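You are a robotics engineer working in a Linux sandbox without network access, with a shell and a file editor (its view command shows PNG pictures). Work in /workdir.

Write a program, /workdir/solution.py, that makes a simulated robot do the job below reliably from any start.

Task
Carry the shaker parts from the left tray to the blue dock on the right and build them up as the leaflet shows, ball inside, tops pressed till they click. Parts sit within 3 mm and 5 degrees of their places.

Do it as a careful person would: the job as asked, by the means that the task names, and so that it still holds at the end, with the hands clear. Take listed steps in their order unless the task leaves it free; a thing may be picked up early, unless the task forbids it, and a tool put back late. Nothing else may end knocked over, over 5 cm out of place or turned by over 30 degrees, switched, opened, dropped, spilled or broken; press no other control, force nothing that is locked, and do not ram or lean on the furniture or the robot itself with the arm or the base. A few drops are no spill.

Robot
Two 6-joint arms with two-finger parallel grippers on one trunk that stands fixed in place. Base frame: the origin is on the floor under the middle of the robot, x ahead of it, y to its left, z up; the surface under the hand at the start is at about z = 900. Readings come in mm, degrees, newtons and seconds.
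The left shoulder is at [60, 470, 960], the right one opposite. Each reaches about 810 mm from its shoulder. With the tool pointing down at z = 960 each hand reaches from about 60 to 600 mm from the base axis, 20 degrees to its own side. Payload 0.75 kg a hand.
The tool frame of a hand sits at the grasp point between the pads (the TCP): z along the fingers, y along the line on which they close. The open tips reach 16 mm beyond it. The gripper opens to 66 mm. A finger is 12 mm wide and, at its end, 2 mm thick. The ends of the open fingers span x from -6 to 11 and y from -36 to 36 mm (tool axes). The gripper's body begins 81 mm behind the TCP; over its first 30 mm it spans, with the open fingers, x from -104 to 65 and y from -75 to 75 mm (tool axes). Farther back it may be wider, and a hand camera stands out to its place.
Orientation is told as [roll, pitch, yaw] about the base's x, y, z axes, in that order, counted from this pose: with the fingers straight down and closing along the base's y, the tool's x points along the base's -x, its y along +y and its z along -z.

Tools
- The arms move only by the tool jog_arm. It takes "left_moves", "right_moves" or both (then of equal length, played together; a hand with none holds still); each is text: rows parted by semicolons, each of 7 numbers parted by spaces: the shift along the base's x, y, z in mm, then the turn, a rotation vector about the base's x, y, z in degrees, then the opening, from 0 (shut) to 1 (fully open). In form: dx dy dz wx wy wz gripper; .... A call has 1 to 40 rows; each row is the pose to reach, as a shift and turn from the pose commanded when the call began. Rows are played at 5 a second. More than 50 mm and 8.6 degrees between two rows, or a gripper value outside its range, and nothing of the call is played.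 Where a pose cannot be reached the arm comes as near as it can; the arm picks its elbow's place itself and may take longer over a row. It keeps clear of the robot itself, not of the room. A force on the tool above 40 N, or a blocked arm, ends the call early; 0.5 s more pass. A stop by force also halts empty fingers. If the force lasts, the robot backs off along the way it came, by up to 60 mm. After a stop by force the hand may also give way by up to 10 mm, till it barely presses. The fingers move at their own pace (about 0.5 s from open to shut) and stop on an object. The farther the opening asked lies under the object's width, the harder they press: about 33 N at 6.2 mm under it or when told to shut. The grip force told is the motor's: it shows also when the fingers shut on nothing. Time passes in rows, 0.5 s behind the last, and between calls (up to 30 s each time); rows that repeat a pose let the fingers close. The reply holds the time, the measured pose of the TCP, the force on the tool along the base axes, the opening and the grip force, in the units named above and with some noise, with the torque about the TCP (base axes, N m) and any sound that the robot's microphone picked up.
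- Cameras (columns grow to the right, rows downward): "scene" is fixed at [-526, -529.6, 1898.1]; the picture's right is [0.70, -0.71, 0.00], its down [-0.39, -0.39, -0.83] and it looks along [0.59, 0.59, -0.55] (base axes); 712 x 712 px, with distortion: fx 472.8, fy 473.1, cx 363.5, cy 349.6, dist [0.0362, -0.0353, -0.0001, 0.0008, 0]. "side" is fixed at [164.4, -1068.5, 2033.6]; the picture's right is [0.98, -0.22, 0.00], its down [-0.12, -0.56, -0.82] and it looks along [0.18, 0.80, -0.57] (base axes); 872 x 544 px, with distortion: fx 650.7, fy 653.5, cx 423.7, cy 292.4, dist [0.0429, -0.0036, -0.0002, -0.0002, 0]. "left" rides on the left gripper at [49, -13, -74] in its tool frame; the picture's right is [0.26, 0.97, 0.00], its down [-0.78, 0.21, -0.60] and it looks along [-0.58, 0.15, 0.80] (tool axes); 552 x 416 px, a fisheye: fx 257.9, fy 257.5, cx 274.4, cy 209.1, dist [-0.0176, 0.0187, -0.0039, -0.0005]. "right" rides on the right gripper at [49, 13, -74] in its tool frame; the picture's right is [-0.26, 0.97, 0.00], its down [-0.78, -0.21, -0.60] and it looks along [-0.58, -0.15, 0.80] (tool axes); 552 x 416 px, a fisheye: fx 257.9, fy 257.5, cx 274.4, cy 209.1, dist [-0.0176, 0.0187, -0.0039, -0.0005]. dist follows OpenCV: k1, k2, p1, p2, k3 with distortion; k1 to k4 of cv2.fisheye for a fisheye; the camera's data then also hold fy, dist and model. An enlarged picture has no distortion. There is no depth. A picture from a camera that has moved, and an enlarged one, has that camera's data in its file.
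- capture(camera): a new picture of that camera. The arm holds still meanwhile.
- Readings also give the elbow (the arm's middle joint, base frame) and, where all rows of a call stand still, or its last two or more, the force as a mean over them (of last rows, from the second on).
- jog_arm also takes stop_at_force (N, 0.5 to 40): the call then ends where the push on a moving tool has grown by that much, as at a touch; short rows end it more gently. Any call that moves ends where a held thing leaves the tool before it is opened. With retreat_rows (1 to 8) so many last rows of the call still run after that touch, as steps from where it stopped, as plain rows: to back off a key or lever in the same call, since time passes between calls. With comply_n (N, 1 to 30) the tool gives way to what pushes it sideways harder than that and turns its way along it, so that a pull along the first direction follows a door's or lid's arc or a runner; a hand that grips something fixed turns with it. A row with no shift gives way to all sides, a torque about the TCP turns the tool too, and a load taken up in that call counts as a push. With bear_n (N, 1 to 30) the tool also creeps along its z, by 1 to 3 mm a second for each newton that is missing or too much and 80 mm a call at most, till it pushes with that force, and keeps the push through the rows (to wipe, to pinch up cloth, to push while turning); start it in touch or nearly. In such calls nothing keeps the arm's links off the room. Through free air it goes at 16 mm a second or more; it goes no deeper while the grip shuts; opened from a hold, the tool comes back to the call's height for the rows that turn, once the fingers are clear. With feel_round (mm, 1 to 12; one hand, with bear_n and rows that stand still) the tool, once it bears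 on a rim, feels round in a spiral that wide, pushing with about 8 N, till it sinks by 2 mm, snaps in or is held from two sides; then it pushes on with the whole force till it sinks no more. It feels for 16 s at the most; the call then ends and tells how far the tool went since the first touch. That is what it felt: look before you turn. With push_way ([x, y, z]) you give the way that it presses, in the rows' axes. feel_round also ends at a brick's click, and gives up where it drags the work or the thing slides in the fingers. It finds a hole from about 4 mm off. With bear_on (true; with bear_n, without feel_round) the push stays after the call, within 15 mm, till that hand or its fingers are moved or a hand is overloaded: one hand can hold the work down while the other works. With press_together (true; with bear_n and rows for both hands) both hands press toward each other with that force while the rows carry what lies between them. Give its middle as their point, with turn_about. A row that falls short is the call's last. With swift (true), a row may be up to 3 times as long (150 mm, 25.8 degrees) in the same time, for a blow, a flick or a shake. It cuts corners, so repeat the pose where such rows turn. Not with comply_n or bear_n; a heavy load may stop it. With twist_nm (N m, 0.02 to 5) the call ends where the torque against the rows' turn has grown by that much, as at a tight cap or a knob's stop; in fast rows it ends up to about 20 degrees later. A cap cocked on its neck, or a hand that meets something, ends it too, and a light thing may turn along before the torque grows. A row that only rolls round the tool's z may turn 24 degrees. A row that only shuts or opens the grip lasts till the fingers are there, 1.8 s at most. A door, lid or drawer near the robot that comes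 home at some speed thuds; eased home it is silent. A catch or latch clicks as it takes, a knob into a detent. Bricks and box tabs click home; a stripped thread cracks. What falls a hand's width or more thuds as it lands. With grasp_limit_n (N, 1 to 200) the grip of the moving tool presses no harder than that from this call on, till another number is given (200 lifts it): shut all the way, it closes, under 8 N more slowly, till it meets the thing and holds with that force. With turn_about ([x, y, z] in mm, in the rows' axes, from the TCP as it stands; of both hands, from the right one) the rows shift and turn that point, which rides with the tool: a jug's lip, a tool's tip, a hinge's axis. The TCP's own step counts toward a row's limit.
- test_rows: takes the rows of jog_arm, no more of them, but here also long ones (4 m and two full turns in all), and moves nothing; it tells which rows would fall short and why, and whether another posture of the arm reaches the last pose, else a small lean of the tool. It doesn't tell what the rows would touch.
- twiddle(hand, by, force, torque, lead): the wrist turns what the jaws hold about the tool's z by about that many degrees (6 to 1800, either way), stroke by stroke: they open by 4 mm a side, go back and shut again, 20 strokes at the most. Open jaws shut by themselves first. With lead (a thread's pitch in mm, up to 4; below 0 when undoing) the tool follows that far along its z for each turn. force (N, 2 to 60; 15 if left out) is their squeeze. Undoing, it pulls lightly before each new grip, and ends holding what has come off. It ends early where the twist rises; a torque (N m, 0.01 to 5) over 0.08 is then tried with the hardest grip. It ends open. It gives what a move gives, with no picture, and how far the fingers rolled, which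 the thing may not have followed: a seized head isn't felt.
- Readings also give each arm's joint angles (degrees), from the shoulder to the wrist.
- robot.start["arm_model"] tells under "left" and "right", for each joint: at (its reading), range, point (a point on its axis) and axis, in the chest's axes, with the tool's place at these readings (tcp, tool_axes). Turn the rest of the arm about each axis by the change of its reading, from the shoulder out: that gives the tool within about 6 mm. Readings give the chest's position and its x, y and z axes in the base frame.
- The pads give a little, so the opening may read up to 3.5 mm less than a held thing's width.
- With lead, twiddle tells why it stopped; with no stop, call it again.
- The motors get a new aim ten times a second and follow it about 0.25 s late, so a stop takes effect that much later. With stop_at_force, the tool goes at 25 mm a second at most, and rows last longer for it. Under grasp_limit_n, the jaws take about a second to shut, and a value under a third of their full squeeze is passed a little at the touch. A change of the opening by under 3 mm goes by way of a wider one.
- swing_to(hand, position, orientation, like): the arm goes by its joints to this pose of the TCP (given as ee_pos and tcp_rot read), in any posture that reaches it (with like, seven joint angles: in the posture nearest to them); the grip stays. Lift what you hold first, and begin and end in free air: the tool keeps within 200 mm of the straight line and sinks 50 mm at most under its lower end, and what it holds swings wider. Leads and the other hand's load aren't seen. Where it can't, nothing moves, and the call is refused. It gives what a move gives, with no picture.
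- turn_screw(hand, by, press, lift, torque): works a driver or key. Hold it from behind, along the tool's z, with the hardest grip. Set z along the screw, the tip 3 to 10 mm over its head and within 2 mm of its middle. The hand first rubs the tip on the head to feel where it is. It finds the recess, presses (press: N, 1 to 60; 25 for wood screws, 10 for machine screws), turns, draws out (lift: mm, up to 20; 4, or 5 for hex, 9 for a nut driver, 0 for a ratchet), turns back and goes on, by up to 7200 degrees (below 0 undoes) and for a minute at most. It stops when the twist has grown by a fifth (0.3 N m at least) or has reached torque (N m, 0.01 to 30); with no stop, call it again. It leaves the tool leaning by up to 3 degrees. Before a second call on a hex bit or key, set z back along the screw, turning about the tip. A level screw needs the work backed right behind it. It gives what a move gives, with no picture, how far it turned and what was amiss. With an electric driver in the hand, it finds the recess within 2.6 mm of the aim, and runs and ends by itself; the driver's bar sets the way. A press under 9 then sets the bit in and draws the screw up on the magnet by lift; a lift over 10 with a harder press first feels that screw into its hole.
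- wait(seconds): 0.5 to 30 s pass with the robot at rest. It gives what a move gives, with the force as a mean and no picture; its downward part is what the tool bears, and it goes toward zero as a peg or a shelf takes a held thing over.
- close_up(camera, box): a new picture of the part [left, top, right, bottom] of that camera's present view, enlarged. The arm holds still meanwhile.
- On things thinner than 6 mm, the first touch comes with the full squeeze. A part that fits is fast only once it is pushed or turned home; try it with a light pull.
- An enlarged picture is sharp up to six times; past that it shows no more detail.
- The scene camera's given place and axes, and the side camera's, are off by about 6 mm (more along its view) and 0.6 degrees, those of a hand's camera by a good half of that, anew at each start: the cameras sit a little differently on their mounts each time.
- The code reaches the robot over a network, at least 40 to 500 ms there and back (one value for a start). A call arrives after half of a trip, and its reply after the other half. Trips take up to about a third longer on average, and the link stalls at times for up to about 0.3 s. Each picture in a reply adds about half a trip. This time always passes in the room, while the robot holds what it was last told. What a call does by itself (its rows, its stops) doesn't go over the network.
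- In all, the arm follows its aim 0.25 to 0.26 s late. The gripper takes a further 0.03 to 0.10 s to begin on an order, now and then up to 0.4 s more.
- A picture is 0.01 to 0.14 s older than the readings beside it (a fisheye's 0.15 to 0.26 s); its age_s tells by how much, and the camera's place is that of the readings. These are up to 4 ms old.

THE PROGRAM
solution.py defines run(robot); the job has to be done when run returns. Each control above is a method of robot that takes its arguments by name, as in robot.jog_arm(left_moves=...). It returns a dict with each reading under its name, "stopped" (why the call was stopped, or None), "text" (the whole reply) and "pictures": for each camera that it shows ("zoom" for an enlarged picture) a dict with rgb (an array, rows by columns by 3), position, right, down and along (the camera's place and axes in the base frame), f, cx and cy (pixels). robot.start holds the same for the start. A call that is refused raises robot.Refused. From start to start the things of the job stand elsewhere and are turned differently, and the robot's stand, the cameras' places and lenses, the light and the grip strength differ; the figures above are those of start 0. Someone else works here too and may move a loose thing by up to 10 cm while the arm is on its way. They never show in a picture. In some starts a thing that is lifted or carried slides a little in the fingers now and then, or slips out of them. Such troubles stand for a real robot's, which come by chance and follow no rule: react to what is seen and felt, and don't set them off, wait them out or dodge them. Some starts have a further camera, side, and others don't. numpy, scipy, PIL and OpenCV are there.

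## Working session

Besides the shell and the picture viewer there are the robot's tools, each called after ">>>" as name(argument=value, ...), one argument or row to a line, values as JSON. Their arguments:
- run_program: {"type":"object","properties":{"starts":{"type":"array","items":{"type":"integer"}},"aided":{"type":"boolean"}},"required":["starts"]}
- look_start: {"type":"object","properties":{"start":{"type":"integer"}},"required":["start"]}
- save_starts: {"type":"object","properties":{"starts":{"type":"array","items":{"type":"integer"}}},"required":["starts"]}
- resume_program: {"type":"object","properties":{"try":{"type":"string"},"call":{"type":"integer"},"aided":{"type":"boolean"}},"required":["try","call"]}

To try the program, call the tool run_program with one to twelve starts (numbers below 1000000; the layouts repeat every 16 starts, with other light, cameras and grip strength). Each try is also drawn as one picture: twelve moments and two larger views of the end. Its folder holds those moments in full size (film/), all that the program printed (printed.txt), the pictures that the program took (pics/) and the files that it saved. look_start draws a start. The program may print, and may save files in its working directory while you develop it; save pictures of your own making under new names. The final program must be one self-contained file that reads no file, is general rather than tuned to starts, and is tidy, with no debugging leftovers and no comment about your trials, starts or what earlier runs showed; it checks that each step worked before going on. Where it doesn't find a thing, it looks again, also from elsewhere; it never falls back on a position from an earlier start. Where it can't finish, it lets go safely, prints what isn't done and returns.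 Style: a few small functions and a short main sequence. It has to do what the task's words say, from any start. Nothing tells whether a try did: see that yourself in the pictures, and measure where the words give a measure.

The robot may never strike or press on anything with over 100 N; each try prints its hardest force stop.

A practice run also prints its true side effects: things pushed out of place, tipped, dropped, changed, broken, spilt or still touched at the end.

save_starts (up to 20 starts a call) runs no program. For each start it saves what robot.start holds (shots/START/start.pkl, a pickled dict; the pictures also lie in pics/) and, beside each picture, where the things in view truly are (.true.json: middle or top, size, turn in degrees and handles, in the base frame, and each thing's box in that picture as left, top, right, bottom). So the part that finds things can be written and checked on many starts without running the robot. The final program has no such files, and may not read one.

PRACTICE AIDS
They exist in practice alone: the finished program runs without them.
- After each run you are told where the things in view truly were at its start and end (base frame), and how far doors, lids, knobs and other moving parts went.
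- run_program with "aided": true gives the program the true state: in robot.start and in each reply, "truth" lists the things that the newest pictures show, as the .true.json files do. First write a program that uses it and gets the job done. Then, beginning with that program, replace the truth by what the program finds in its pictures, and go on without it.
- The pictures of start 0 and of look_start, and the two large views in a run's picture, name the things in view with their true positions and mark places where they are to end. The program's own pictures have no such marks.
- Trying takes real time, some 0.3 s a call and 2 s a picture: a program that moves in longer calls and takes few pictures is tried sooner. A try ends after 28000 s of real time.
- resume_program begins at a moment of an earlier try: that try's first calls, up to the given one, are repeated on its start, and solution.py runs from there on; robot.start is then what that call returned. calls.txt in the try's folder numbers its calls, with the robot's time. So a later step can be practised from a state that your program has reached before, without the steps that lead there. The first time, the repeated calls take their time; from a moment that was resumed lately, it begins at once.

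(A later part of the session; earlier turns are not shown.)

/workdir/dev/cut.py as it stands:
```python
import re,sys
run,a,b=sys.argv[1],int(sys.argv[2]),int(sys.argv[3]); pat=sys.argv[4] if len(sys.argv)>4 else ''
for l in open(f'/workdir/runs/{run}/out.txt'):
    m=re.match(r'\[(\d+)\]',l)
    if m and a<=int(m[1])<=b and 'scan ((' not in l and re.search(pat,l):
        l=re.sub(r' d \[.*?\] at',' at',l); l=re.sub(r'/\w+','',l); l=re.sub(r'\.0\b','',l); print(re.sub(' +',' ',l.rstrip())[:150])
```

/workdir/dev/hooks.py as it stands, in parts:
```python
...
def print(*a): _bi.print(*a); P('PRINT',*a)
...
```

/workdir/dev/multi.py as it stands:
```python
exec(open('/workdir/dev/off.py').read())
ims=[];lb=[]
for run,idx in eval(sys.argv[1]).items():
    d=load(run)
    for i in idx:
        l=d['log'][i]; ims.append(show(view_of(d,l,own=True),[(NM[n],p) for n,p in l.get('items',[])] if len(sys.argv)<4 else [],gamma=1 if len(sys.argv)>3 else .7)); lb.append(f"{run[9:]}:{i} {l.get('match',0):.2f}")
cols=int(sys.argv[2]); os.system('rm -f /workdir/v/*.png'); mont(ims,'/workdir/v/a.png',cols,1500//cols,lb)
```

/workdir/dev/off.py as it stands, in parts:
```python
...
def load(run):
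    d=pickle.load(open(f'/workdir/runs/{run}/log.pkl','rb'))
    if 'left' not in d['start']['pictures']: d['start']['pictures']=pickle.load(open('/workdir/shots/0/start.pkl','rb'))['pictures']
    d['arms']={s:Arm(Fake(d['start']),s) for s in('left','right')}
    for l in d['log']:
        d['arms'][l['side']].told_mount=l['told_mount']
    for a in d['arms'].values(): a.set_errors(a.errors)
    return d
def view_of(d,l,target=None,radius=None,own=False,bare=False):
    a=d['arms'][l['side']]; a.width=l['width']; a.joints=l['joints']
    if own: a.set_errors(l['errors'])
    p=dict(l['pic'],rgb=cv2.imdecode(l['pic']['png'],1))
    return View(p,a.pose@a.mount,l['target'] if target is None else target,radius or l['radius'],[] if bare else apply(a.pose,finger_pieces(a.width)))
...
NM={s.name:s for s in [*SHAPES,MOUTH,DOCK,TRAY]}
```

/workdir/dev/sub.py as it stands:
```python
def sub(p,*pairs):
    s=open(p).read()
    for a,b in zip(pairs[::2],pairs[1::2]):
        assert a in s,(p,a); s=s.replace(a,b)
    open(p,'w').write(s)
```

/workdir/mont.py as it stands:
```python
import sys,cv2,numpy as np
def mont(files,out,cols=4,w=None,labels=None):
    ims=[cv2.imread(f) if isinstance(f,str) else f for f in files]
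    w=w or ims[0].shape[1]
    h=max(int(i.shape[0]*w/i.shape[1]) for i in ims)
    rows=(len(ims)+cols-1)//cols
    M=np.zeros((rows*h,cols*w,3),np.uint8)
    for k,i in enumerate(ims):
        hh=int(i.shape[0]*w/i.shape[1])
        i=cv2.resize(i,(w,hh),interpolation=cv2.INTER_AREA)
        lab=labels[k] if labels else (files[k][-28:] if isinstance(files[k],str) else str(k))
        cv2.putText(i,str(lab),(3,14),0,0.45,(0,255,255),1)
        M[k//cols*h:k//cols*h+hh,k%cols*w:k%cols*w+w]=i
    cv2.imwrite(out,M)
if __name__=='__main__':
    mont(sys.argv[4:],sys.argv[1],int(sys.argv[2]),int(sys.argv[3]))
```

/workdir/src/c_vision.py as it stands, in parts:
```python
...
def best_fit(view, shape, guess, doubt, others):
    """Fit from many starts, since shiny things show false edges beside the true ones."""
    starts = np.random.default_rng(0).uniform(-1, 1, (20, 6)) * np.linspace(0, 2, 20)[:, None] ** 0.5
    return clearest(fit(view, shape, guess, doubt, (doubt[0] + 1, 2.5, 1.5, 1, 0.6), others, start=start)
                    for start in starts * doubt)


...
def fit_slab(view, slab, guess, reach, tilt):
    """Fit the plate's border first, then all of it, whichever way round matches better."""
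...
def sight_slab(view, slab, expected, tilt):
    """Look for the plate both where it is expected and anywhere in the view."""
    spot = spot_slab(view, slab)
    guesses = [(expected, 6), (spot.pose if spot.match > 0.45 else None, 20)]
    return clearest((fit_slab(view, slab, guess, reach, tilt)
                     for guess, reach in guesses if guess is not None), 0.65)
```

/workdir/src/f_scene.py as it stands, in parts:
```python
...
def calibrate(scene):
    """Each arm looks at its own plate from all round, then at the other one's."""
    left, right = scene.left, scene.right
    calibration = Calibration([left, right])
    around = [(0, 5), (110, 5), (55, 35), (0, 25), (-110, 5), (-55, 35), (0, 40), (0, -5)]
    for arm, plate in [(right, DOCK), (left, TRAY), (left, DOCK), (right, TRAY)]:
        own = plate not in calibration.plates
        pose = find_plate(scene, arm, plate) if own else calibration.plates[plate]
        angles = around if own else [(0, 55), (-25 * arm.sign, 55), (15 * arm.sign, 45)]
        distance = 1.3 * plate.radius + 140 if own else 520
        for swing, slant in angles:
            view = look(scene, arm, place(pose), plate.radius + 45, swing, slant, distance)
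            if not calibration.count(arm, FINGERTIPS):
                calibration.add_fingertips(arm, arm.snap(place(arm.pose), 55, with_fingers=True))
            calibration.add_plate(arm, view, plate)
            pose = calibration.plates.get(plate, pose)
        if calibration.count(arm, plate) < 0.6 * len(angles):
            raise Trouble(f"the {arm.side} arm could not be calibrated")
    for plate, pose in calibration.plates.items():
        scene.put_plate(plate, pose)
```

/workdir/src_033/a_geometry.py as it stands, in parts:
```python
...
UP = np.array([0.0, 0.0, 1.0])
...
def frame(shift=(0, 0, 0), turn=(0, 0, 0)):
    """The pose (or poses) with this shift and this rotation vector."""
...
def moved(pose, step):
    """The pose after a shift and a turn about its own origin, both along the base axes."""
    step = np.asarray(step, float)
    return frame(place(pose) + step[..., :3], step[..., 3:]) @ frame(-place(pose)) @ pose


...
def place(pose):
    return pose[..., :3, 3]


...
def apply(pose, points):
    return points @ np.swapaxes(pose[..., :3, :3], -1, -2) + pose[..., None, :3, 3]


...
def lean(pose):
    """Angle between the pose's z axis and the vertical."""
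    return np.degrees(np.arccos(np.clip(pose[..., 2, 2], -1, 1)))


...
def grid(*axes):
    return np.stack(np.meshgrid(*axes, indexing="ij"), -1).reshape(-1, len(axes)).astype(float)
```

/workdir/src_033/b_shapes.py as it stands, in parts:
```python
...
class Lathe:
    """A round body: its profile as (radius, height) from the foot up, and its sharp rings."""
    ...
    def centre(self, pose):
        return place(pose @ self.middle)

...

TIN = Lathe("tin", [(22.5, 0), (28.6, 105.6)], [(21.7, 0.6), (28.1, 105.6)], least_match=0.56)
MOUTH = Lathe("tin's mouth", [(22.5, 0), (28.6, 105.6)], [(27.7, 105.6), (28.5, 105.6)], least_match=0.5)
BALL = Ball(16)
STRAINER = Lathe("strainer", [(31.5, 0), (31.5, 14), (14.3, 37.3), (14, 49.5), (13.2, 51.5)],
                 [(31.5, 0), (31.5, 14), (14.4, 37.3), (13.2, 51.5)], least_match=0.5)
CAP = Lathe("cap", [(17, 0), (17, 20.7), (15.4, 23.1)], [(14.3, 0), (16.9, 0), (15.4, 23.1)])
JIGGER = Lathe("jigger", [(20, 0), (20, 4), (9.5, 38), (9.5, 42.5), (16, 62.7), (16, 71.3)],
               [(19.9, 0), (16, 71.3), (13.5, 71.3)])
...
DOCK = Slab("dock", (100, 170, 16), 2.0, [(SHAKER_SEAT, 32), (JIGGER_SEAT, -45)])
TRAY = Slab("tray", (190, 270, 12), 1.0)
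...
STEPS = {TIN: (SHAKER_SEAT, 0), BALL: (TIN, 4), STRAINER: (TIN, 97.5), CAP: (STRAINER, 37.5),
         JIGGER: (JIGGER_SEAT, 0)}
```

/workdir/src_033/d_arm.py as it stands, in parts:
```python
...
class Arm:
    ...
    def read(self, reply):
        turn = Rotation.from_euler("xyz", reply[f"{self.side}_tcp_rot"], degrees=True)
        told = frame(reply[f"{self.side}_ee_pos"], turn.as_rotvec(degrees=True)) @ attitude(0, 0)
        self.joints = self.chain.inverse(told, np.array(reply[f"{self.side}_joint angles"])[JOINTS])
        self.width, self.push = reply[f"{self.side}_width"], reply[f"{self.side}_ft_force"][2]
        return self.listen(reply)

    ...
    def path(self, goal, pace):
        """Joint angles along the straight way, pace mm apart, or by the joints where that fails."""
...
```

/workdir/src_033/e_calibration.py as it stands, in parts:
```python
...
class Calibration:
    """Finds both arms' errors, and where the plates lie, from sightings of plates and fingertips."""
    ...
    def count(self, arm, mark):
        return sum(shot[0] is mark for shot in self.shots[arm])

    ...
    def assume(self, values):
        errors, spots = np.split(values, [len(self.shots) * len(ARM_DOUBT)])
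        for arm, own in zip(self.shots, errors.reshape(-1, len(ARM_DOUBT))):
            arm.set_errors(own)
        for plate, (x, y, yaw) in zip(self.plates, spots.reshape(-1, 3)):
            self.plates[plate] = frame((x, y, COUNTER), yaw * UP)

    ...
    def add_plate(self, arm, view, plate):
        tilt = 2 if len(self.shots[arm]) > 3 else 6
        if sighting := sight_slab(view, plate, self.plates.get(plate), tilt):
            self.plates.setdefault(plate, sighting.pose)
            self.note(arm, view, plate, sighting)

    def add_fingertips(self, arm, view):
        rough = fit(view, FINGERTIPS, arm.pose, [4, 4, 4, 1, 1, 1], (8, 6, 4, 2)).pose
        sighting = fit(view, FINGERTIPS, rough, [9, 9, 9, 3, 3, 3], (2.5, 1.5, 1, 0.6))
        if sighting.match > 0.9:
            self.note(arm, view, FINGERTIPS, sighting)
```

```bash
cd /workdir && cat dev/pl.py | head -20; python dev/cut.py 040_start8088 435 475; python dev/pl.py 040_start8088 440 468; python dev/cut.py 040_start7201 415 452;  python dev/pl.py 040_start7201 424 446
```

```text
import pickle,numpy as np,sys
np.set_printoptions(precision=1,suppress=True,linewidth=200)
d=pickle.load(open(f'/workdir/runs/{sys.argv[1]}/log.pkl','rb'))
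for p in d['plays']:
    if int(sys.argv[2])<=p['call']<=int(sys.argv[3]): print(p['call'],p['side'][0],p['pose'][:3,3],p['q']-p['aim'],p['push'],p['width'],'/'.join(p['stack'][:4]))
[438] #104 r pick strainer 0.68 at [318.4 26.3 927. ] lean 0.2 ([314, 27, 926], 0)
[442] #105 r check_hold strainer 0.84 [0.84, 0.84] at [319.3 26.1 963.6] lean 0.6 ([315, 27, 962], 0)
[442] pick ('right', 'strainer', 'tilt 10 width 26.8')
[442] placing lean 0 tilt 10
[446] #106 r aim_anew tin's mouth 0.80 at [ 373.1 -338.5 969.6] lean 0.5 ([371, -338, 969], 0)
[449] #107 r check_hold strainer 0.88 [0.88, 0.89] at [ 373.1 -339. 1067. ] lean 0.9 ([370, -338, 1066], 0)
[464] landed [0.27 0.04 3.36] 2.5
[466] #108 r check_hold strainer 0.90 [0.9, 0.9] at [ 374.3 -338.7 1042.8] lean 1.7 ([372, -338, 1042], 2)
[472] #109 r seen_at_goal strainer 0.82 [0.82, 0.81] at [ 373.6 -338.3 1040.2] lean 0.6 ([370, -338, 1040], 0)
[472] seen_at_goal ('strainer', True)
440 r [320.2  27.8 993.7] [0.  0.5 0.5 0.  0.  0.1] -4.2 26.8 follow/move/pick/fetch
443 r [ 400.9 -328.  1113.3] [ 0.2  2.1 -0.2 -0.2  0.2 -0.1] 3.6 26.8 follow/travel/bring_over/put_on
444 r [ 400.2 -328.7 1103. ] [ 0.2  2.1 -0.2 -0.2  0.4 -0. ] 3.2 26.8 follow/move/travel/bring_over
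447 r [ 375.4 -338.5 1096.5] [-0.2  1.9 -0.1 -0.1  0.5 -0.2] 2.9 26.8 follow/move/bring_over/put_on
450 r [ 374.8 -338.7 1090.5] [-0.2  1.9 -0.2 -0.   0.7 -0.3] 2.8 26.8 follow/move/settle/bring_over
451 r [ 376.1 -338.7 1089.7] [-0.2  1.8 -0.2 -0.2  0.4 -0.3] 2.7 26.8 nudge/land/put_on/install
452 r [ 375.2 -337.9 1088. ] [-0.1  1.8 -0.1 -0.2  0.3 -0. ] 2.2 26.8 nudge/land/put_on/install
453 r [ 375.1 -337.5 1087.2] [-0.   1.7 -0.2 -0.2  0.4  0.1] 3.0 26.8 nudge/land/put_on/install
454 r [ 374.8 -337.7 1084.8] [ 0.   1.7  0.  -0.2  0.4 -0.1] 3.5 26.8 nudge/land/put_on/install
455 r [ 374.8 -337.6 1083.3] [ 0.1  1.7  0.  -0.2  0.5 -0. ] 2.9 26.8 nudge/land/put_on/install
456 r [ 374.8 -337.6 1082.3] [ 0.1  1.7 -0.  -0.2  0.5 -0. ] 2.7 26.8 nudge/land/put_on/install
457 r [ 375.5 -337.6 1080.7] [ 0.1  1.6  0.1 -0.2  0.3 -0. ] 2.8 26.8 nudge/land/put_on/install
458 r [ 375.6 -337.7 1079.6] [ 0.1  1.6 -0.  -0.1  0.4 -0.2] 2.3 26.8 nudge/land/put_on/install
459 r [ 375.4 -337.6 1078.2] [ 0.1  1.6 -0.  -0.1  0.4 -0.1] 3.1 26.8 nudge/land/put_on/install
460 r [ 375.1 -337.7 1078. ] [ 0.1  1.5 -0.1 -0.1  0.5 -0.1] 4.0 26.8 nudge/land/put_on/install
461 r [ 375.  -337.9 1076.7] [ 0.1  1.5 -0.1 -0.1  0.6 -0.1] 2.6 26.8 nudge/land/put_on/install
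462 r [ 375.5 -337.6 1075.5] [ 0.2  1.5 -0.2 -0.1  0.5 -0.1] 1.9 26.8 nudge/land/put_on/install
463 r [ 375.1 -337.7 1073.8] [ 0.2  1.4 -0.  -0.1  0.4 -0.2] 2.7 26.8 nudge/land/put_on/install
464 r [ 375.8 -337.9 1072.8] [ 0.2  1.4 -0.2 -0.2  0.5  0.2] 2.5 26.8 nudge/land/put_on/install
467 r [ 376.3 -339.  1072. ] [-0.   1.4  0.1 -0.1  0.2 -0.1] -0.6 42.2 grip/release/put_on/install
468 r [ 375.2 -339.3 1116.6] [-0.   0.1  0.5 -0.   0.2 -0.1] -4.3 42.2 follow/move/release/put_on
[418] #96 r pick strainer 0.80 at [416.8 -13.9 926.4] lean 0.2 ([416, -6, 926], 0)
[422] #97 r check_hold strainer 0.90 [0.9, 0.85] at [416. -14.2 967.2] lean 0.7 ([415, -7, 966], 0)
[422] pick ('right', 'strainer', 'tilt 15 width 26.6')
[422] placing lean 0 tilt 15
[426] #98 r aim_anew tin's mouth 0.79 at [ 467.3 -296.4 969.4] lean 0.7 ([471, -289, 969], 0)
[429] #99 r check_hold strainer 0.91 [0.91, 0.91] at [ 469.6 -297.4 1064.6] lean 0.4 ([473, -290, 1064], 0)
[443] landed [0.18 0.13 3.01] 2.2
[445] #100 r check_hold strainer 0.90 [0.9, 0.9] at [ 468.5 -296.9 1042.9] lean 0.5 ([471, -289, 1042], 1)
[451] #101 r seen_at_goal strainer 0.90 [0.9, 0.88] at [ 467.9 -296.6 1040.1] lean 0.7 ([471, -289, 1040], 0)
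[451] seen_at_goal ('strainer', True)
424 r [ 490.6 -288.2 1102.6] [ 0.1  2.3 -0.3 -0.2  0.7  0. ] 3.4 26.6 follow/move/travel/bring_over
427 r [ 470.  -297.1 1094.3] [-0.2  2.5 -0.4 -0.2  0.4 -0.3] 3.2 26.6 follow/move/bring_over/put_on
430 r [ 468.1 -296.3 1089.8] [-0.2  2.3 -0.2  0.   0.3 -0.3] 2.9 26.6 follow/move/settle/bring_over
431 r [ 468.  -296.1 1088.1] [-0.1  2.3 -0.1  0.   0.2 -0.2] 2.0 26.6 nudge/land/put_on/install
432 r [ 468.  -296.1 1086. ] [-0.1  2.3 -0.   0.   0.  -0.3] 3.5 26.6 nudge/land/put_on/install
433 r [ 467.7 -296.  1084.2] [-0.   2.3  0.1  0.  -0.1 -0.2] 2.8 26.6 nudge/land/put_on/install
434 r [ 467.7 -296.2 1082.9] [-0.   2.2  0.1  0.  -0.1 -0.3] 2.5 26.6 nudge/land/put_on/install
435 r [ 468.1 -296.2 1081.5] [-0.   2.2  0.1  0.1 -0.2 -0.4] 2.7 26.6 nudge/land/put_on/install
436 r [ 467.3 -296.3 1081.3] [ 0.   2.2 -0.2  0.   0.2 -0. ] 0.6 26.6 nudge/land/put_on/install
437 r [ 467.4 -296.4 1079. ] [ 0.1  2.2 -0.1  0.   0.1 -0. ] 2.3 26.6 nudge/land/put_on/install
438 r [ 467.4 -296.7 1077.7] [ 0.   2.2 -0.1  0.1  0.2 -0.1] 2.5 26.6 nudge/land/put_on/install
439 r [ 467.4 -296.6 1076.7] [ 0.1  2.2 -0.1  0.   0.2 -0.1] 3.0 26.6 nudge/land/put_on/install
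440 r [ 467.9 -296.3 1076.9] [ 0.1  2.2 -0.4  0.   0.3 -0.1] 5.3 26.6 nudge/land/put_on/install
441 r [ 467.5 -296.6 1074.3] [ 0.1  2.2 -0.2  0.1  0.3 -0.1] 3.0 26.6 nudge/land/put_on/install
442 r [ 468.  -296.3 1073.5] [ 0.1  2.2 -0.3  0.   0.3 -0.1] 1.9 26.6 nudge/land/put_on/install
443 r [ 468.  -296.5 1072.4] [ 0.1  2.2 -0.4  0.1  0.3 -0.2] 2.2 26.6 nudge/land/put_on/install
446 r [ 468.1 -297.4 1072.6] [ 0.   2.1 -0.2 -0.   0.2 -0.2] 0.0 42.1 grip/release/put_on/install
```

```bash
cd /workdir && python dev/cut.py 040_start8049 490 520; python dev/pl.py 040_start8049 505 518
```

```text
[491] #110 l notice cap 0.84 at [382. 450.3 915.9] lean 0 ([376, 454, 915], 0)
[495] #112 l notice cap 0.86 at [381.6 451.1 915.6] lean 0 ([376, 454, 915], 0)
[495] plan ('right', 'cap', '43673179145.4', 'tilt 5')
[501] free_spot [414.22 -10. 917. ]
[501] plan ('left', 'cap', '50', 'tilt 15')
[501] plan ('right', 'cap', '43673179146.5', 'tilt 10')
[504] #115 l pick cap 0.73 at [380.9 450.7 915.6] lean 0 ([376, 454, 915], 0)
[509] #116 l pick cap 0.76 at [380.5 450. 915.6] lean 0 ([376, 454, 915], 0)
[514] #117 l pick cap 0.68 at [380. 449.9 916.6] lean 0.1 ([376, 454, 915], 0)
[518] MOVED drying tray [447, 341, 906] [448, 338, 906]
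[518] #118 l check_hold cap 0.79 [0.79, 0.79] at [379.2 449.2 953.2] lean 3.2 ([377, 453, 951], 4)
[518] pick ('left', 'cap', 'tilt 15 width 33.1')
[518] placing lean 0 tilt 15
505 l [381.  450.7 982.4] [ 0.4 -0.4  0.6 -0.5 -0.3  0.5] 3.4 65.9 grip/pick/shift/fetch
506 l [382.6 450.1 967.4] [ 0.1 -0.  -0.1 -0.   0.2  0.3] 3.6 65.9 follow/move/pick/shift
507 l [381.1 451.2 962.2] [ 0.1 -0.1 -0.2 -0.   0.3  0.4] 2.5 65.9 follow/move/settle/pick
510 l [380.6 451.4 960.8] [ 0.   0.  -0.1  0.1  0.3  0.2] 2.2 47.9 grip/pick/shift/fetch
511 l [380.5 450.1 933. ] [ 0.  -0.1 -0.1 -0.4  0.2  0.6] 2.4 47.9 follow/move/pick/shift
512 l [380.9 449.9 930. ] [ 0.3  0.  -0.2 -0.6  0.2  0.8] 3.4 47.9 follow/move/settle/pick
515 l [381.1 450.4 931.6] [-0.1 -0.3 -0.1  0.1  0.1 -0.3] 12.0 33.1 grip/pick/shift/fetch
516 l [380.1 448.9 965.5] [ 0.2  1.5  0.6 -0.1  0.1  0.1] -5.1 33.1 follow/move/pick/shift
```

```bash
cd /workdir && cat > dev/bias.py <<'EOF'
exec(open('/workdir/dev/off.py').read())
import re
rows={STRAINER:[],CAP:[],TIN:[],JIGGER:[]}
for run in sorted(os.listdir('runs')):
    if not re.match(sys.argv[1],run) or not os.path.exists(f'runs/{run}/log.pkl'): continue
    d=pickle.load(open(f'runs/{run}/log.pkl','rb')); L=[l for l in d['log'] if l.get('items')]
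    for i,l in enumerate(L[:-3]):
        if 'aim_anew' in l['stack'] and 'put_on' in l['stack']:
            a,b,c,e=L[i:i+4]
            if not('check_hold' in b['stack'] and 'check_hold' in c['stack'] and 'seen_at_goal' in e['stack']): continue
            part=NM[b['items'][0][0]]; base,h=STEPS[part]
            pa,pb,pc,pe=[x['items'][0][1] for x in(a,b,c,e)]
            target=place(pa@frame(UP*h))
            hold=inv(b['pose'])@pb
            pl=[p for p in d['plays'] if b['call']<p['call']<c['call'] and 'land' in p['stack']]
            feet=np.array([place(p['pose']@hold) for p in pl])-target
            inside=feet[feet[:,2]<base.height-h+1]
            rows[part].append(np.r_[inside[:,:2].mean(0),abs(inside[:,:2]).max(0),(place(pc)-place(c['pose']@hold))[:2],(place(pe)-target)[:2],np.degrees(pa[:2,2]),np.degrees(pc[:2,2]),np.degrees(pe[:2,2])])
            if len(sys.argv)>2 and part.name==sys.argv[2]: print(run[9:],rows[part][-1])
print('        mean path xy | max path | hold change | final-target | base lean | held lean | final lean')
for p,r in rows.items(): print(p.name,len(r)); print('  mean',np.mean(r,0)); print('  std ',np.std(r,0))
EOF
python dev/bias.py "033|040" strainer
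```

```text
4807 [ 0.24  0.15  0.7   0.26 -0.11 -0.04 -0.32  0.36  0.8  -0.01 -0.4  -0.14  0.66 -0.01]
4808 [ 0.6   0.28  1.01  0.54 -2.2  -0.72  0.48  0.05  0.62  0.16  1.79  0.63  0.31  0.59]
4809 [-0.33  0.12  0.83  0.41 -0.04 -0.03  0.05  0.4   0.59  0.13  0.27  0.01  0.17 -0.13]
4810 [-0.2  -0.03  0.77  0.06 -0.05 -0.08  0.41  0.09  0.84  0.04  0.08 -0.12  0.65  0.57]
4811 [ 0.62  0.08  1.12  0.53 -0.09 -0.    0.37  0.42  0.58 -0.04 -0.41 -0.26  0.33 -0.62]
4813 [ 0.98  0.64  1.46  1.1  -0.09 -0.01  0.45  0.8   0.64  0.2  -0.94 -1.03  0.38 -0.41]
4814 [ 0.24  0.25  0.46  0.39 -0.01  0.01  0.33 -0.28  0.78  0.14 -0.49 -0.06  0.46  0.03]
6400 [ 0.41 -0.04  0.78  0.45  0.01 -0.03  0.54 -0.43  0.87  0.15 -0.49  0.15  0.49  0.16]
6401 [-0.26  0.11  0.66  0.4   0.07  0.05 -0.33 -0.13  0.48  0.04 -0.37 -0.43  0.1  -0.71]
6402 [ 0.48 -0.04  0.79  0.62  0.03  0.02  0.22  0.04  0.43  0.19  0.03 -0.11  0.33 -0.58]
6403 [-0.06  0.13  0.24  0.26 -0.01 -0.02  0.45  0.17  0.63 -0.11 -0.23  0.07  0.48 -0.7 ]
6404 [ 0.66 -0.56  0.88  0.86 -0.02  0.17  0.55  0.36  0.51  0.07 -0.41 -0.46  0.16 -0.12]
7201 [ 0.25  0.35  0.66  0.56 -0.03 -0.03 -0.1   0.15  0.72 -0.04 -0.43 -0.13  0.32 -0.64]
7210 [ 0.59  0.1   0.79  0.3  -0.38 -0.06  0.39 -0.1   0.67 -0.14 -0.82 -0.43  0.3  -0.06]
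8015 [ 0.04 -0.18  1.09  0.35  0.    0.02 -0.8   0.28  0.63 -0.1  -0.76 -0.2   0.3  -0.55]
8026 [ 0.85  0.04  1.05  0.16 -0.02  0.03  0.16 -0.37  0.46 -0.13 -0.99 -0.46  0.35  0.6 ]
8030 [ 0.18  0.24  0.62  0.37  0.09 -0.04  0.8   0.06  1.    0.15 -0.4  -0.12  0.52  0.54]
8049 [ 0.25  0.24  0.93  0.44 -0.02 -0.    0.24  0.03  0.51  0.04  0.04 -0.24  0.14  0.05]
8056 [ 0.22 -0.25  0.45  0.4  -0.06 -0.03  0.28 -0.31  0.4   0.13  0.12  0.25  0.23  0.07]
8062 [ 0.85  0.25  1.32  0.52 -0.56 -0.2  -0.79 -0.63  1.05  0.16  0.1   0.44  0.33  0.11]
8073 [-0.13  0.02  0.31  0.35 -0.12 -0.01 -0.01 -0.09  0.58  0.06  0.35  0.09  0.14 -0.25]
8088 [ 0.67  0.53  1.33  0.71 -0.04  0.03  0.04  0.51  0.5  -0.16 -1.38 -1.06  0.26 -0.52]
        mean path xy | max path | hold change | final-target | base lean | held lean | final lean
strainer 22
  mean [ 0.33  0.11  0.83  0.46 -0.17 -0.04  0.15  0.06  0.65  0.04 -0.26 -0.16  0.34 -0.12]
  std  [0.37 0.25 0.31 0.22 0.47 0.16 0.41 0.34 0.17 0.11 0.62 0.39 0.15 0.43]
cap 22
  mean [ 0.04  0.06  0.58  0.43  0.01  0.04  0.73  0.21  0.08 -0.11 -0.19 -0.06 -0.33 -0.26]
  std  [0.17 0.13 0.2  0.17 0.14 0.06 0.32 0.3  0.12 0.19 0.58 0.48 0.07 0.21]
tin 22
  mean [ 1.18  0.47  3.26  1.47 -3.38 -0.91 -0.73  0.02 -0.11  0.02  0.63 -0.02  0.25 -0.  ]
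  std  [0.75 0.41 1.37 0.71 1.56 0.95 0.33 0.37 0.11 0.07 0.76 0.44 0.15 0.09]
jigger 22
  mean [ 0.28 -0.01  1.44  0.78 -0.94 -0.39  0.39  0.48 -0.03 -0.18  0.25  0.2  -0.24  0.03]
  std  [0.51 0.38 0.86 0.47 0.78 0.5  0.56 0.34 0.08 0.07 0.29 0.17 0.08 0.06]
```

```bash
cd /workdir && cat > dev/margins.py <<'EOF'
exec(open('/workdir/dev/off.py').read())
import re,collections
M=collections.defaultdict(list); tips=collections.Counter(); 
for run in sorted(os.listdir('runs')):
    if not re.match(sys.argv[1],run) or not os.path.exists(f'runs/{run}/log.pkl'): continue
    d=pickle.load(open(f'runs/{run}/log.pkl','rb'))
    for side in('left','right'): tips[sum(l['radius']==55 and l['side']==side and 'calibrate' in l['stack'] for l in d['log'])]+=1
    TN={"tin's mouth":'shaker tin','tin':'shaker tin','ball':'chilling ball','strainer':'strainer top','cap':'shaker cap','jigger':'copper jigger','cup':'plastic cup'}
    for i,l in enumerate(d['log']):
        if not l.get('items'): continue
        n,p=l['items'][0]; where=[s for s in l['stack'] if s not in('sight','sightings','measure','remeasure')][0]
        T=[t['centre'] for t in l['truth'] or [] if t['name']==TN.get(n)]
        true=n not in TN or any(norm(NM[n].centre(p)-t)<20 for t in T)
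        M[n,where,true].append((round(float(l['match']),2),run[:3]+'_'+run[9:],i))
print('fingertip tries',tips)
for k in sorted(M):
    v=sorted(M[k]); th=NM[k[0]].least_match*(1 if k[1] in('notice','seen_at_goal') else .85)
    print(*k,len(v),'thr %.2f'%th,'med',v[len(v)//2][0],*(v[:3] if k[2] else v[::-1][:3]))
EOF
python dev/margins.py "033|040"
```

```text
fingertip tries Counter({np.int64(1): 40, np.int64(3): 2, np.int64(2): 2})
ball check_hold True 110 thr 0.51 med 0.94 (0.65, '033_4808', 73) (0.74, '033_4810', 70) (0.76, '033_6402', 76)
ball notice False 29 thr 0.60 med 0.4 (0.59, '033_6400', 32) (0.53, '033_4813', 39) (0.5, '033_6401', 41)
ball notice True 58 thr 0.60 med 0.88 (0.64, '033_4809', 61) (0.71, '033_4809', 58) (0.75, '033_6403', 36)
ball pick True 132 thr 0.51 med 0.9 (0.57, '040_8049', 72) (0.6, '040_7210', 63) (0.64, '040_7210', 65)
ball seen_at_goal True 22 thr 0.60 med 0.98 (0.89, '033_4808', 76) (0.9, '040_8049', 86) (0.94, '033_6404', 74)
ball shift True 22 thr 0.51 med 0.94 (0.89, '033_4807', 63) (0.9, '040_8062', 70) (0.91, '033_4810', 64)
cap check_hold True 106 thr 0.51 med 0.92 (0.75, '040_8030', 117) (0.77, '033_6403', 106) (0.79, '033_6404', 112)
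cap notice False 31 thr 0.60 med 0.36 (0.5, '033_6402', 60) (0.45, '033_6401', 47) (0.43, '033_4809', 39)
cap notice True 69 thr 0.60 med 0.81 (0.59, '033_4809', 83) (0.68, '033_4809', 29) (0.69, '040_8088', 37)
cap pick False 1 thr 0.51 med 0.0 (0.0, '033_4810', 106)
cap pick True 126 thr 0.51 med 0.85 (0.68, '040_8049', 117) (0.69, '040_7210', 120) (0.72, '040_8030', 113)
cap seen_at_goal True 66 thr 0.60 med 0.85 (0.75, '040_8030', 119) (0.78, '033_6402', 177) (0.78, '040_8030', 139)
cap shift True 20 thr 0.51 med 0.87 (0.76, '040_8056', 111) (0.77, '033_4808', 109) (0.77, '040_8062', 110)
cup notice False 20 thr 0.44 med 0.33 (0.44, '040_8049', 91) (0.39, '033_4810', 78) (0.36, '040_8049', 92)
cup notice True 40 thr 0.44 med 0.64 (0.51, '040_8049', 34) (0.58, '033_4813', 66) (0.58, '033_4814', 34)
jigger check_hold True 115 thr 0.51 med 0.96 (0.52, '040_8088', 140) (0.83, '033_6401', 177) (0.85, '040_8030', 136)
jigger notice False 11 thr 0.60 med 0.52 (0.62, '033_6402', 148) (0.57, '033_6402', 146) (0.56, '033_6402', 147)
jigger notice True 80 thr 0.60 med 0.95 (0.66, '033_6402', 145) (0.74, '033_6402', 158) (0.78, '033_6401', 172)
jigger pick True 141 thr 0.51 med 0.95 (0.77, '040_8088', 137) (0.85, '033_6401', 176) (0.88, '033_4809', 144)
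jigger seen_at_goal True 22 thr 0.60 med 0.96 (0.9, '033_6403', 121) (0.92, '040_8030', 138) (0.93, '040_8088', 150)
jigger shift True 19 thr 0.51 med 0.96 (0.88, '040_8088', 142) (0.93, '033_4808', 129) (0.93, '033_6400', 130)
jigger seat aim_anew True 23 thr 0.51 med 0.99 (0.91, '033_6401', 187) (0.93, '033_4811', 125) (0.96, '040_8049', 145)
shaker seat aim_anew True 22 thr 0.51 med 0.89 (0.82, '040_8026', 53) (0.85, '033_4814', 48) (0.86, '040_7210', 53)
strainer aim_anew True 22 thr 0.42 med 0.89 (0.78, '040_8030', 115) (0.83, '040_8088', 127) (0.85, '033_4810', 117)
strainer check_hold True 106 thr 0.42 med 0.89 (0.81, '033_6403', 91) (0.82, '040_8056', 88) (0.82, '040_8088', 99)
strainer notice False 13 thr 0.50 med 0.26 (0.35, '033_6400', 35) (0.3, '040_8015', 61) (0.29, '040_8030', 61)
strainer notice True 78 thr 0.50 med 0.82 (0.7, '033_6403', 87) (0.72, '033_6402', 83) (0.73, '040_8015', 87)
strainer pick False 2 thr 0.42 med 0.04 (0.04, '040_8073', 90) (0.0, '033_6402', 95)
strainer pick True 136 thr 0.42 med 0.77 (0.6, '033_6403', 88) (0.6, '040_8030', 92) (0.62, '040_8030', 91)
strainer seen_at_goal True 44 thr 0.50 med 0.84 (0.77, '040_8030', 98) (0.77, '040_8030', 99) (0.79, '033_6403', 96)
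strainer shift True 19 thr 0.42 med 0.76 (0.62, '040_8062', 90) (0.65, '040_8049', 99) (0.69, '040_8088', 101)
tin check_hold True 110 thr 0.48 med 0.87 (0.62, '040_7201', 58) (0.74, '033_4814', 50) (0.74, '033_6403', 57)
tin notice False 2 thr 0.56 med 0.49 (0.49, '040_7201', 33) (0.47, '040_8049', 33)
tin notice True 50 thr 0.56 med 0.77 (0.59, '040_8088', 51) (0.62, '040_8088', 42) (0.63, '033_6401', 49)
tin pick False 2 thr 0.48 med 0.11 (0.11, '033_6401', 42) (0.0, '040_8088', 45)
tin pick True 135 thr 0.48 med 0.8 (0.48, '040_8049', 50) (0.52, '040_8049', 48) (0.54, '040_8049', 49)
tin seen_at_goal True 22 thr 0.56 med 0.85 (0.7, '040_8088', 67) (0.76, '033_6403', 58) (0.76, '040_8030', 55)
tin shift True 22 thr 0.48 med 0.87 (0.7, '040_8088', 59) (0.71, '040_8030', 47) (0.72, '040_8049', 53)
tin's mouth aim_anew True 66 thr 0.42 med 0.81 (0.61, '033_6403', 82) (0.67, '033_4808', 75) (0.68, '040_8088', 89)
```

```bash
cd /workdir && cat > dev/calm.py <<'EOF'
exec(open('/workdir/dev/off.py').read())
import re
from multiprocessing import Pool
def one(run):
    d=load(run); A=d['arms']; c=Calibration([A['left'],A['right']]); out=[]
    _note=c.note
    def note(arm,view,mark,s): out.append('%d'%(100*s.match)); _note(arm,view,mark,s)
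    c.note=note; last=None
    for l in d['log']:
        if 'calibrate' not in l['stack'] or 'find_plate' in l['stack']: continue
        a=A[l['side']]; n=len(out)
        if l['radius']==55: out.append('F'); c.add_fingertips(a,view_of(d,l,bare=True)); continue
        plate=DOCK if l['radius']<170 else TRAY
        if (a,plate)!=last: out.append('|'); n+=1; last=a,plate
        c.add_plate(a,view_of(d,l),plate)
        if len(out)==n: out.append('--')
    return run+' '+' '.join(out)
if __name__=='__main__':
    for r in Pool(2).imap(one,[r for r in sorted(os.listdir('runs')) if re.match(sys.argv[1],r) and os.path.exists(f'runs/{r}/log.pkl')]): print(r)
EOF
time OMP_NUM_THREADS=1 python dev/calm.py "033|040"
```

```text
033_start4807 | 98 F 99 99 95 98 98 97 92 99 | 93 F 94 90 84 94 92 83 87 93 | 70 69 75 | 75 71 76
033_start4808 | 97 F 100 100 92 98 99 95 95 99 | 97 F 92 100 90 93 100 95 88 100 | 78 75 85 | 85 100 86
033_start4809 | 97 F 100 100 95 99 98 96 95 100 | 97 F 91 100 99 91 94 90 94 100 | 84 77 85 | 92 100 90
033_start4810 | 99 F 100 100 96 98 98 95 93 100 | 74 F 91 85 69 77 85 93 76 80 | 69 71 68 | 75 83 71
033_start4811 | 98 F 98 100 95 98 99 97 95 99 | 98 F 96 100 80 95 100 92 82 98 | 78 89 89 | 80 90 76
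033_start4813 | 99 F 100 99 95 98 99 97 92 99 | 99 F 98 F 100 F 97 100 100 95 95 100 | 81 84 86 | 88 92 95
033_start4814 | 100 F 99 100 94 99 98 98 95 98 | 89 F 97 88 88 83 91 100 88 86 | 81 76 82 | 82 90 82
033_start6400 | 99 F 99 99 94 100 99 98 94 100 | 87 F 96 91 85 79 88 92 72 84 | 80 75 81 | 75 85 86
033_start6401 | 100 F 100 99 95 98 99 94 95 100 | 98 F 95 97 84 100 100 93 100 96 | 81 73 84 | 82 93 78
033_start6402 | 100 F 100 99 94 97 99 96 93 99 | 89 F 90 91 F 96 89 90 91 91 93 89 | 81 83 84 | 86 67 85
033_start6403 | 99 F 100 99 96 98 98 95 95 98 | 96 F 98 F 94 F 96 95 99 86 83 97 | 70 73 69 | 92 95 88
033_start6404 | 99 F 100 100 94 98 98 98 94 100 | 86 F 95 89 78 80 86 100 84 82 | 81 78 85 | 76 85 72
040_start7201 | 99 F 100 100 93 99 98 97 95 100 | 100 F 97 97 83 100 100 93 100 96 | 80 72 83 | 82 94 79
040_start7210 | 99 F 97 100 96 99 99 97 94 100 | 71 F 83 F 92 70 74 82 93 74 80 | -- 69 68 | 79 84 71
040_start8015 | 99 F 98 100 96 98 99 97 93 98 | 88 F 93 91 79 100 91 82 95 89 | 67 73 79 | 77 90 76
040_start8026 | 99 F 100 99 95 98 98 96 94 99 | 73 F 94 86 70 76 85 92 77 76 | 70 68 66 | 79 83 72
040_start8030 | 99 F 100 99 92 97 99 93 91 98 | 87 F 96 88 88 84 91 100 87 86 | 75 73 76 | 84 88 82
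040_start8049 | 99 F 100 99 95 99 99 94 94 100 | 97 F 97 95 80 97 100 89 97 93 | 76 67 78 | 81 94 78
040_start8056 | 98 F 100 100 93 98 99 97 95 98 | 100 F 100 100 91 92 100 93 88 100 | 76 74 82 | 86 100 86
040_start8062 | 100 F 100 100 95 98 98 97 93 99 | 86 F 95 87 88 83 91 100 86 85 | 77 74 79 | 82 89 82
040_start8073 | 99 F 100 100 94 99 98 98 93 99 | 97 F 94 100 100 91 95 90 95 99 | 81 76 82 | 93 100 92
040_start8088 | 100 F 98 100 94 99 98 92 95 99 | 100 F 96 100 89 91 100 95 86 100 | 73 71 79 | 85 100 88
real	1m15.499s
user	2m23.417s
sys	0m1.908s
```

```bash
cd /workdir && python dev/multi.py "{'040_start8049':[48,50,72,33],'040_start8088':[140,51,42,137],'040_start7201':[58,33],'040_start7210':[63],'033_start6402':[148]}" 4
```

```text
(no output)
```

View /workdir/v/a.png

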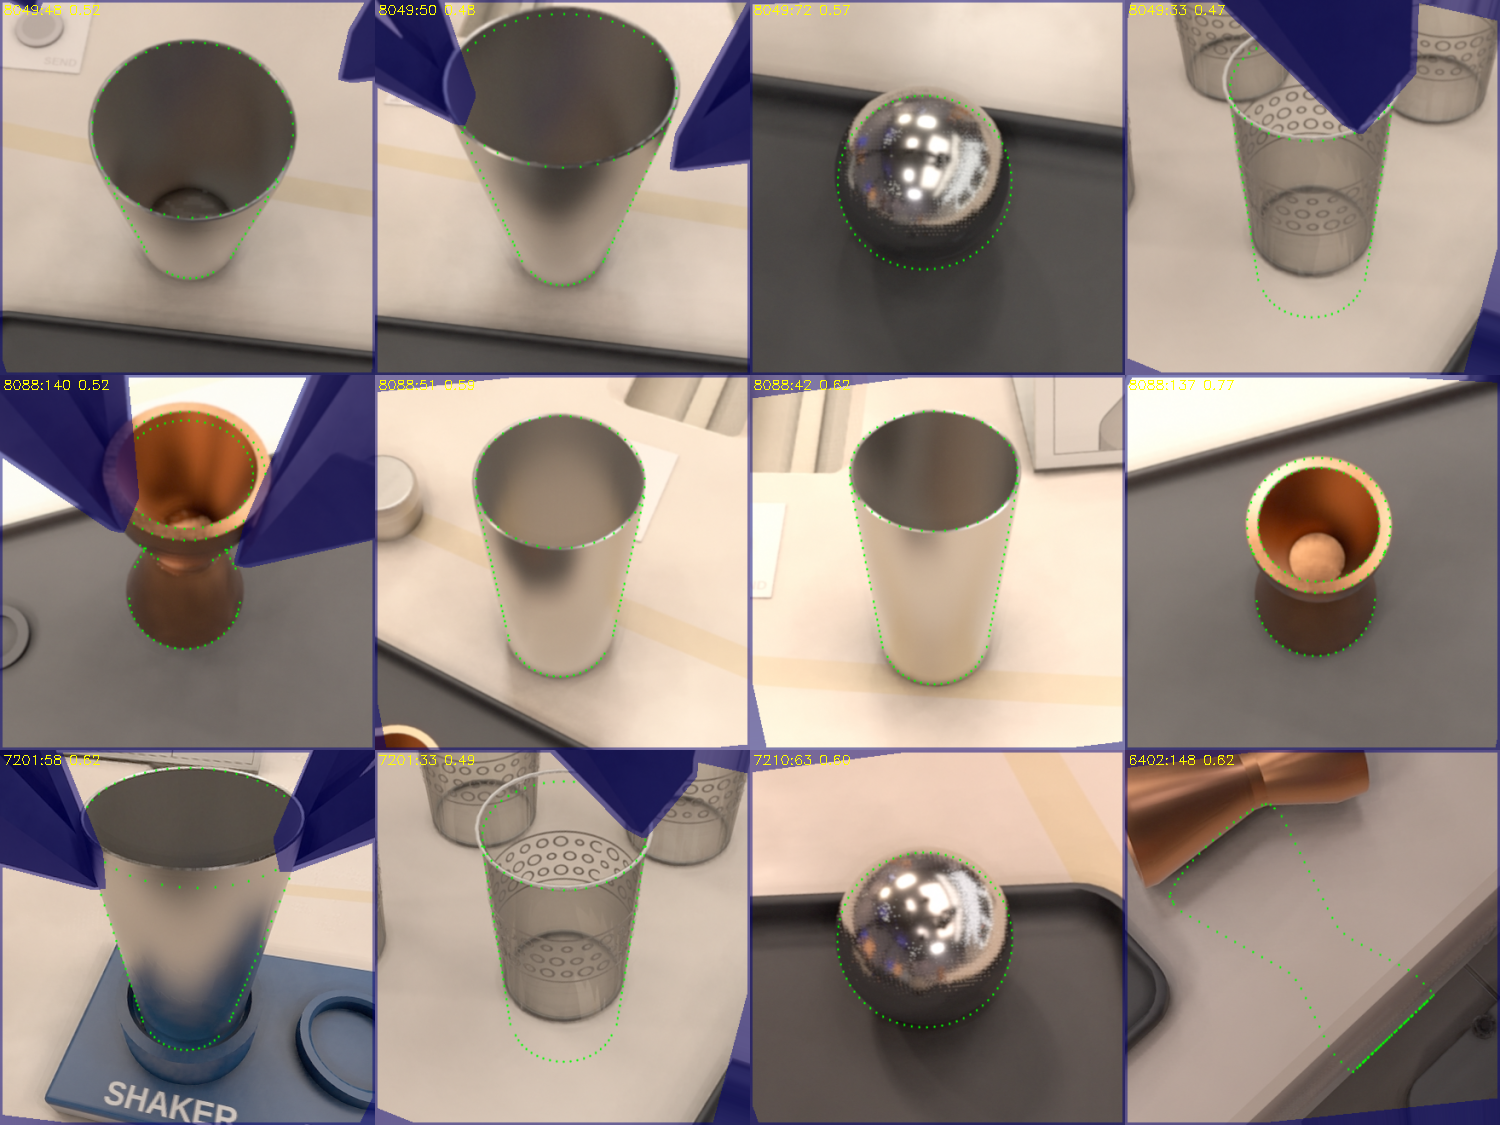

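```bash
cd /workdir && sed -i 's/(v\[:3\] if k\[2\] else v\[::-1\]\[:3\])/(v[:N] if k[2] else v[::-1][:N])/; s/^import re,collections/import re,collections; N=int(sys.argv[2]) if len(sys.argv)>2 else 3/' dev/margins.py && python dev/margins.py "020|024|025|026|027|030|031|033|040" 9 | grep "^tin notice\|pick False\|check_hold False\|shift False\|aim_anew False\|seen_at_goal False" | cut -c1-330; cat > dev/calm2.py <<'EOF'
exec(open('/workdir/dev/off.py').read())
import re
from multiprocessing import Pool
def one(run):
    d=load(run); A=d['arms']; c=Calibration([A['left'],A['right']]); c.plates={DOCK:None,TRAY:None}; c.assume(d['x']); out=[]
    rng=np.random.default_rng(1)
    for l in d['log']:
        if 'calibrate' not in l['stack'] or 'find_plate' in l['stack'] or l['radius']==55: continue
        plate=DOCK if l['radius']<170 else TRAY; v=view_of(d,l); true=c.plates[plate]
        for k in range(4):
            g=moved(true,rng.normal(size=6)*[30,30,0,0,0,10]); s=fit_slab(v,plate,g,20,2)
            e=norm(apply(s.pose,grid((-1,1),(-1,1),[0])*[*plate.half,0])[:,None]-apply(true,grid((-1,1),(-1,1),[0])*[*plate.half,0]),axis=-1)
            e=e.min(1).max() if plate is TRAY else np.diag(e).max()
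            out.append((plate is DOCK,l['side']=='left',e,s.match))
    return out
if __name__=='__main__':
    R=np.array(sum(Pool(2).map(one,[r for r in sorted(os.listdir('runs')) if re.match(sys.argv[1],r) and os.path.exists(f'runs/{r}/log.pkl')]),[]))
    for dk in(1,0):
        for lf in(0,1):
            r=R[(R[:,0]==dk)&(R[:,1]==lf)]; ok=r[:,2]<8
            print('dock' if dk else 'tray','left' if lf else 'right','good',ok.sum(),np.percentile(r[ok,3],[0,5,50]),'bad',(~ok).sum(),np.percentile(r[~ok,3],[50,90,98,100]))
EOF
OMP_NUM_THREADS=1 python dev/calm2.py 040
```

```text
cap pick False 3 thr 0.51 med 0.04 (0.09, '027_333', 98) (0.04, '027_331', 82) (0.0, '033_4810', 106)
jigger pick False 1 thr 0.51 med 0.0 (0.0, '027_334', 126)
strainer pick False 6 thr 0.42 med 0.04 (0.06, '031_4815', 97) (0.05, '027_335', 61) (0.04, '040_8073', 90) (0.04, '024_322', 81) (0.01, '020_12', 84) (0.0, '033_6402', 95)
tin check_hold False 2 thr 0.48 med 0.46 (0.46, '024_327', 45) (0.42, '031_4804', 50)
tin notice False 11 thr 0.56 med 0.48 (0.53, '031_4803', 54) (0.53, '031_4801', 29) (0.5, '024_321', 29) (0.49, '040_7201', 33) (0.49, '031_4803', 40) (0.48, '026_328', 23) (0.47, '040_8049', 33) (0.45, '026_328', 22) (0.44, '024_323', 41)
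tin notice True 177 thr 0.56 med 0.79 (0.56, '026_328', 21) (0.57, '024_326', 45) (0.59, '024_326', 37) (0.59, '040_8088', 51) (0.61, '024_326', 33) (0.62, '040_8088', 42) (0.63, '024_326', 47) (0.63, '033_6401', 49) (0.64, '040_8088', 40)
tin pick False 10 thr 0.48 med 0.07 (0.13, '024_321', 51) (0.11, '033_6401', 42) (0.09, '020_11', 38) (0.08, '027_330', 14) (0.07, '031_4803', 44) (0.04, '031_4802', 38) (0.04, '020_10', 40) (0.03, '024_326', 41) (0.0, '040_8088', 45)
tin seen_at_goal False 1 thr 0.56 med 0.14 (0.14, '031_4804', 64)
dock right good 196 [0.58 0.93 0.99] bad 124 [0.16 0.35 0.45 0.51]
dock left good 52 [0.67 0.68 0.75] bad 68 [0.23 0.42 0.46 0.49]
tray right good 46 [0.7  0.74 0.87] bad 74 [0.27 0.59 0.68 0.77]
tray left good 175 [0.67 0.73 0.91] bad 145 [0.3  0.56 0.78 0.94]
```

```bash
cd /workdir && cat > dev/tin2.py <<'EOF'
exec(open('/workdir/dev/off.py').read())
import re
from multiprocessing import Pool
P=[(22.5, 0), (28.6, 105.6)]
F,R=(21.7,0.6),(28.1,105.6)
V={'now':[F,R],'2rim':[F,(27.7,105.6),(28.5,105.6)],'2foot':[(21.5,0.3),(22.2,1.0),R],'2both':[(21.5,0.3),(22.2,1.0),(27.8,105.6),(28.4,105.6)],'dup':[F,F,R,R]}
V={k:Lathe('tin',P,r) for k,r in V.items()}
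def one(run):
    d=load(run); out=[]
    for i,l in enumerate(d['log']):
        if not l.get('items') or l['items'][0][0]!='tin': continue
        where=[s for s in l['stack'] if s not in('sight','sightings','measure','remeasure')][0]
        p=l['items'][0][1]
        true=any(norm(TIN.centre(p)-t['centre'])<20 for t in l['truth'] or [] if t['name']=='shaker tin')
        if where not in('notice','pick') or lean(l['guess'])>3 or (true and l['match']>.7): continue
        v=view_of(d,l,own=True); oth=[(NM[n],q) for n,q in l['others']]
        out.append((where=='notice',true,*[best_fit(v,s,l['guess'],l['doubt'],oth).match for s in V.values()]))
    return out
if __name__=='__main__':
    A=np.array(sum(Pool(2).map(one,[r for r in sorted(os.listdir('runs')) if re.match(sys.argv[1],r) and os.path.exists(f'runs/{r}/log.pkl')]),[]))
    for n in(1,0):
        for j,k in enumerate(V):
            r=A[A[:,0]==n]; print('notice' if n else 'pick',k,np.sort(r[r[:,1]==1,2+j])[:8],np.sort(r[r[:,1]==0,2+j])[::-1][:8])
EOF
time OMP_NUM_THREADS=1 python dev/tin2.py "020|024|026|027|030|031|033|040"
```

```text
notice now [0.59 0.61 0.61 0.61 0.62 0.63 0.63 0.63] [0.53 0.5  0.49 0.47 0.41 0.38 0.36 0.35]
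notice 2rim [0.53 0.57 0.58 0.58 0.61 0.63 0.63 0.63] [0.54 0.51 0.45 0.43 0.32 0.3  0.29 0.28]
notice 2foot [0.63 0.64 0.65 0.65 0.66 0.67 0.67 0.67] [0.42 0.42 0.4  0.38 0.36 0.34 0.33 0.31]
notice 2both [0.54 0.55 0.56 0.57 0.58 0.58 0.6  0.61] [0.41 0.41 0.4  0.35 0.3  0.29 0.29 0.26]
notice dup [0.64 0.65 0.66 0.66 0.66 0.69 0.69 0.69] [0.49 0.46 0.43 0.4  0.4  0.38 0.36 0.34]
pick now [0.48 0.52 0.54 0.61 0.64 0.64 0.64 0.65] [0.11 0.09 0.08 0.08 0.07 0.05 0.04 0.04]
pick 2rim [0.4  0.49 0.51 0.6  0.63 0.67 0.67 0.67] [0.11 0.08 0.07 0.06 0.05 0.05 0.05 0.05]
pick 2foot [0.52 0.52 0.57 0.59 0.66 0.67 0.67 0.69] [0.09 0.09 0.09 0.07 0.07 0.04 0.04 0.03]
pick 2both [0.45 0.46 0.51 0.55 0.59 0.61 0.61 0.62] [0.08 0.08 0.05 0.05 0.05 0.05 0.05 0.04]
pick dup [0.52 0.62 0.65 0.65 0.66 0.68 0.69 0.69] [0.15 0.09 0.08 0.05 0.05 0.05 0.05 0.05]
real	1m11.508s
user	2m3.946s
sys	0m0.863s
```

```bash
cd /workdir && python - <<'EOF'
import sys; sys.path.insert(0,'dev')
from sub import sub
sub('src/b_shapes.py','''TIN = Lathe("tin", [(22.5, 0), (28.6, 105.6)], [(21.7, 0.6), (28.1, 105.6)], least_match=0.56)
''','''TIN = Lathe("tin", [(22.5, 0), (28.6, 105.6)],
            [(21.5, 0.3), (22.2, 1), (28.1, 105.6)], least_match=0.53)
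''')
sub('src/c_vision.py','if guess is not None), 0.65)','if guess is not None), 0.58)')
sub('src/f_scene.py','if calibration.count(arm, plate) < 0.6 * len(angles):','if own and calibration.count(arm, plate) < len(angles) / 2:')
EOF
bash dev/build.sh full; awk 'length>105' src/*.py
```

```text
(no output)
```

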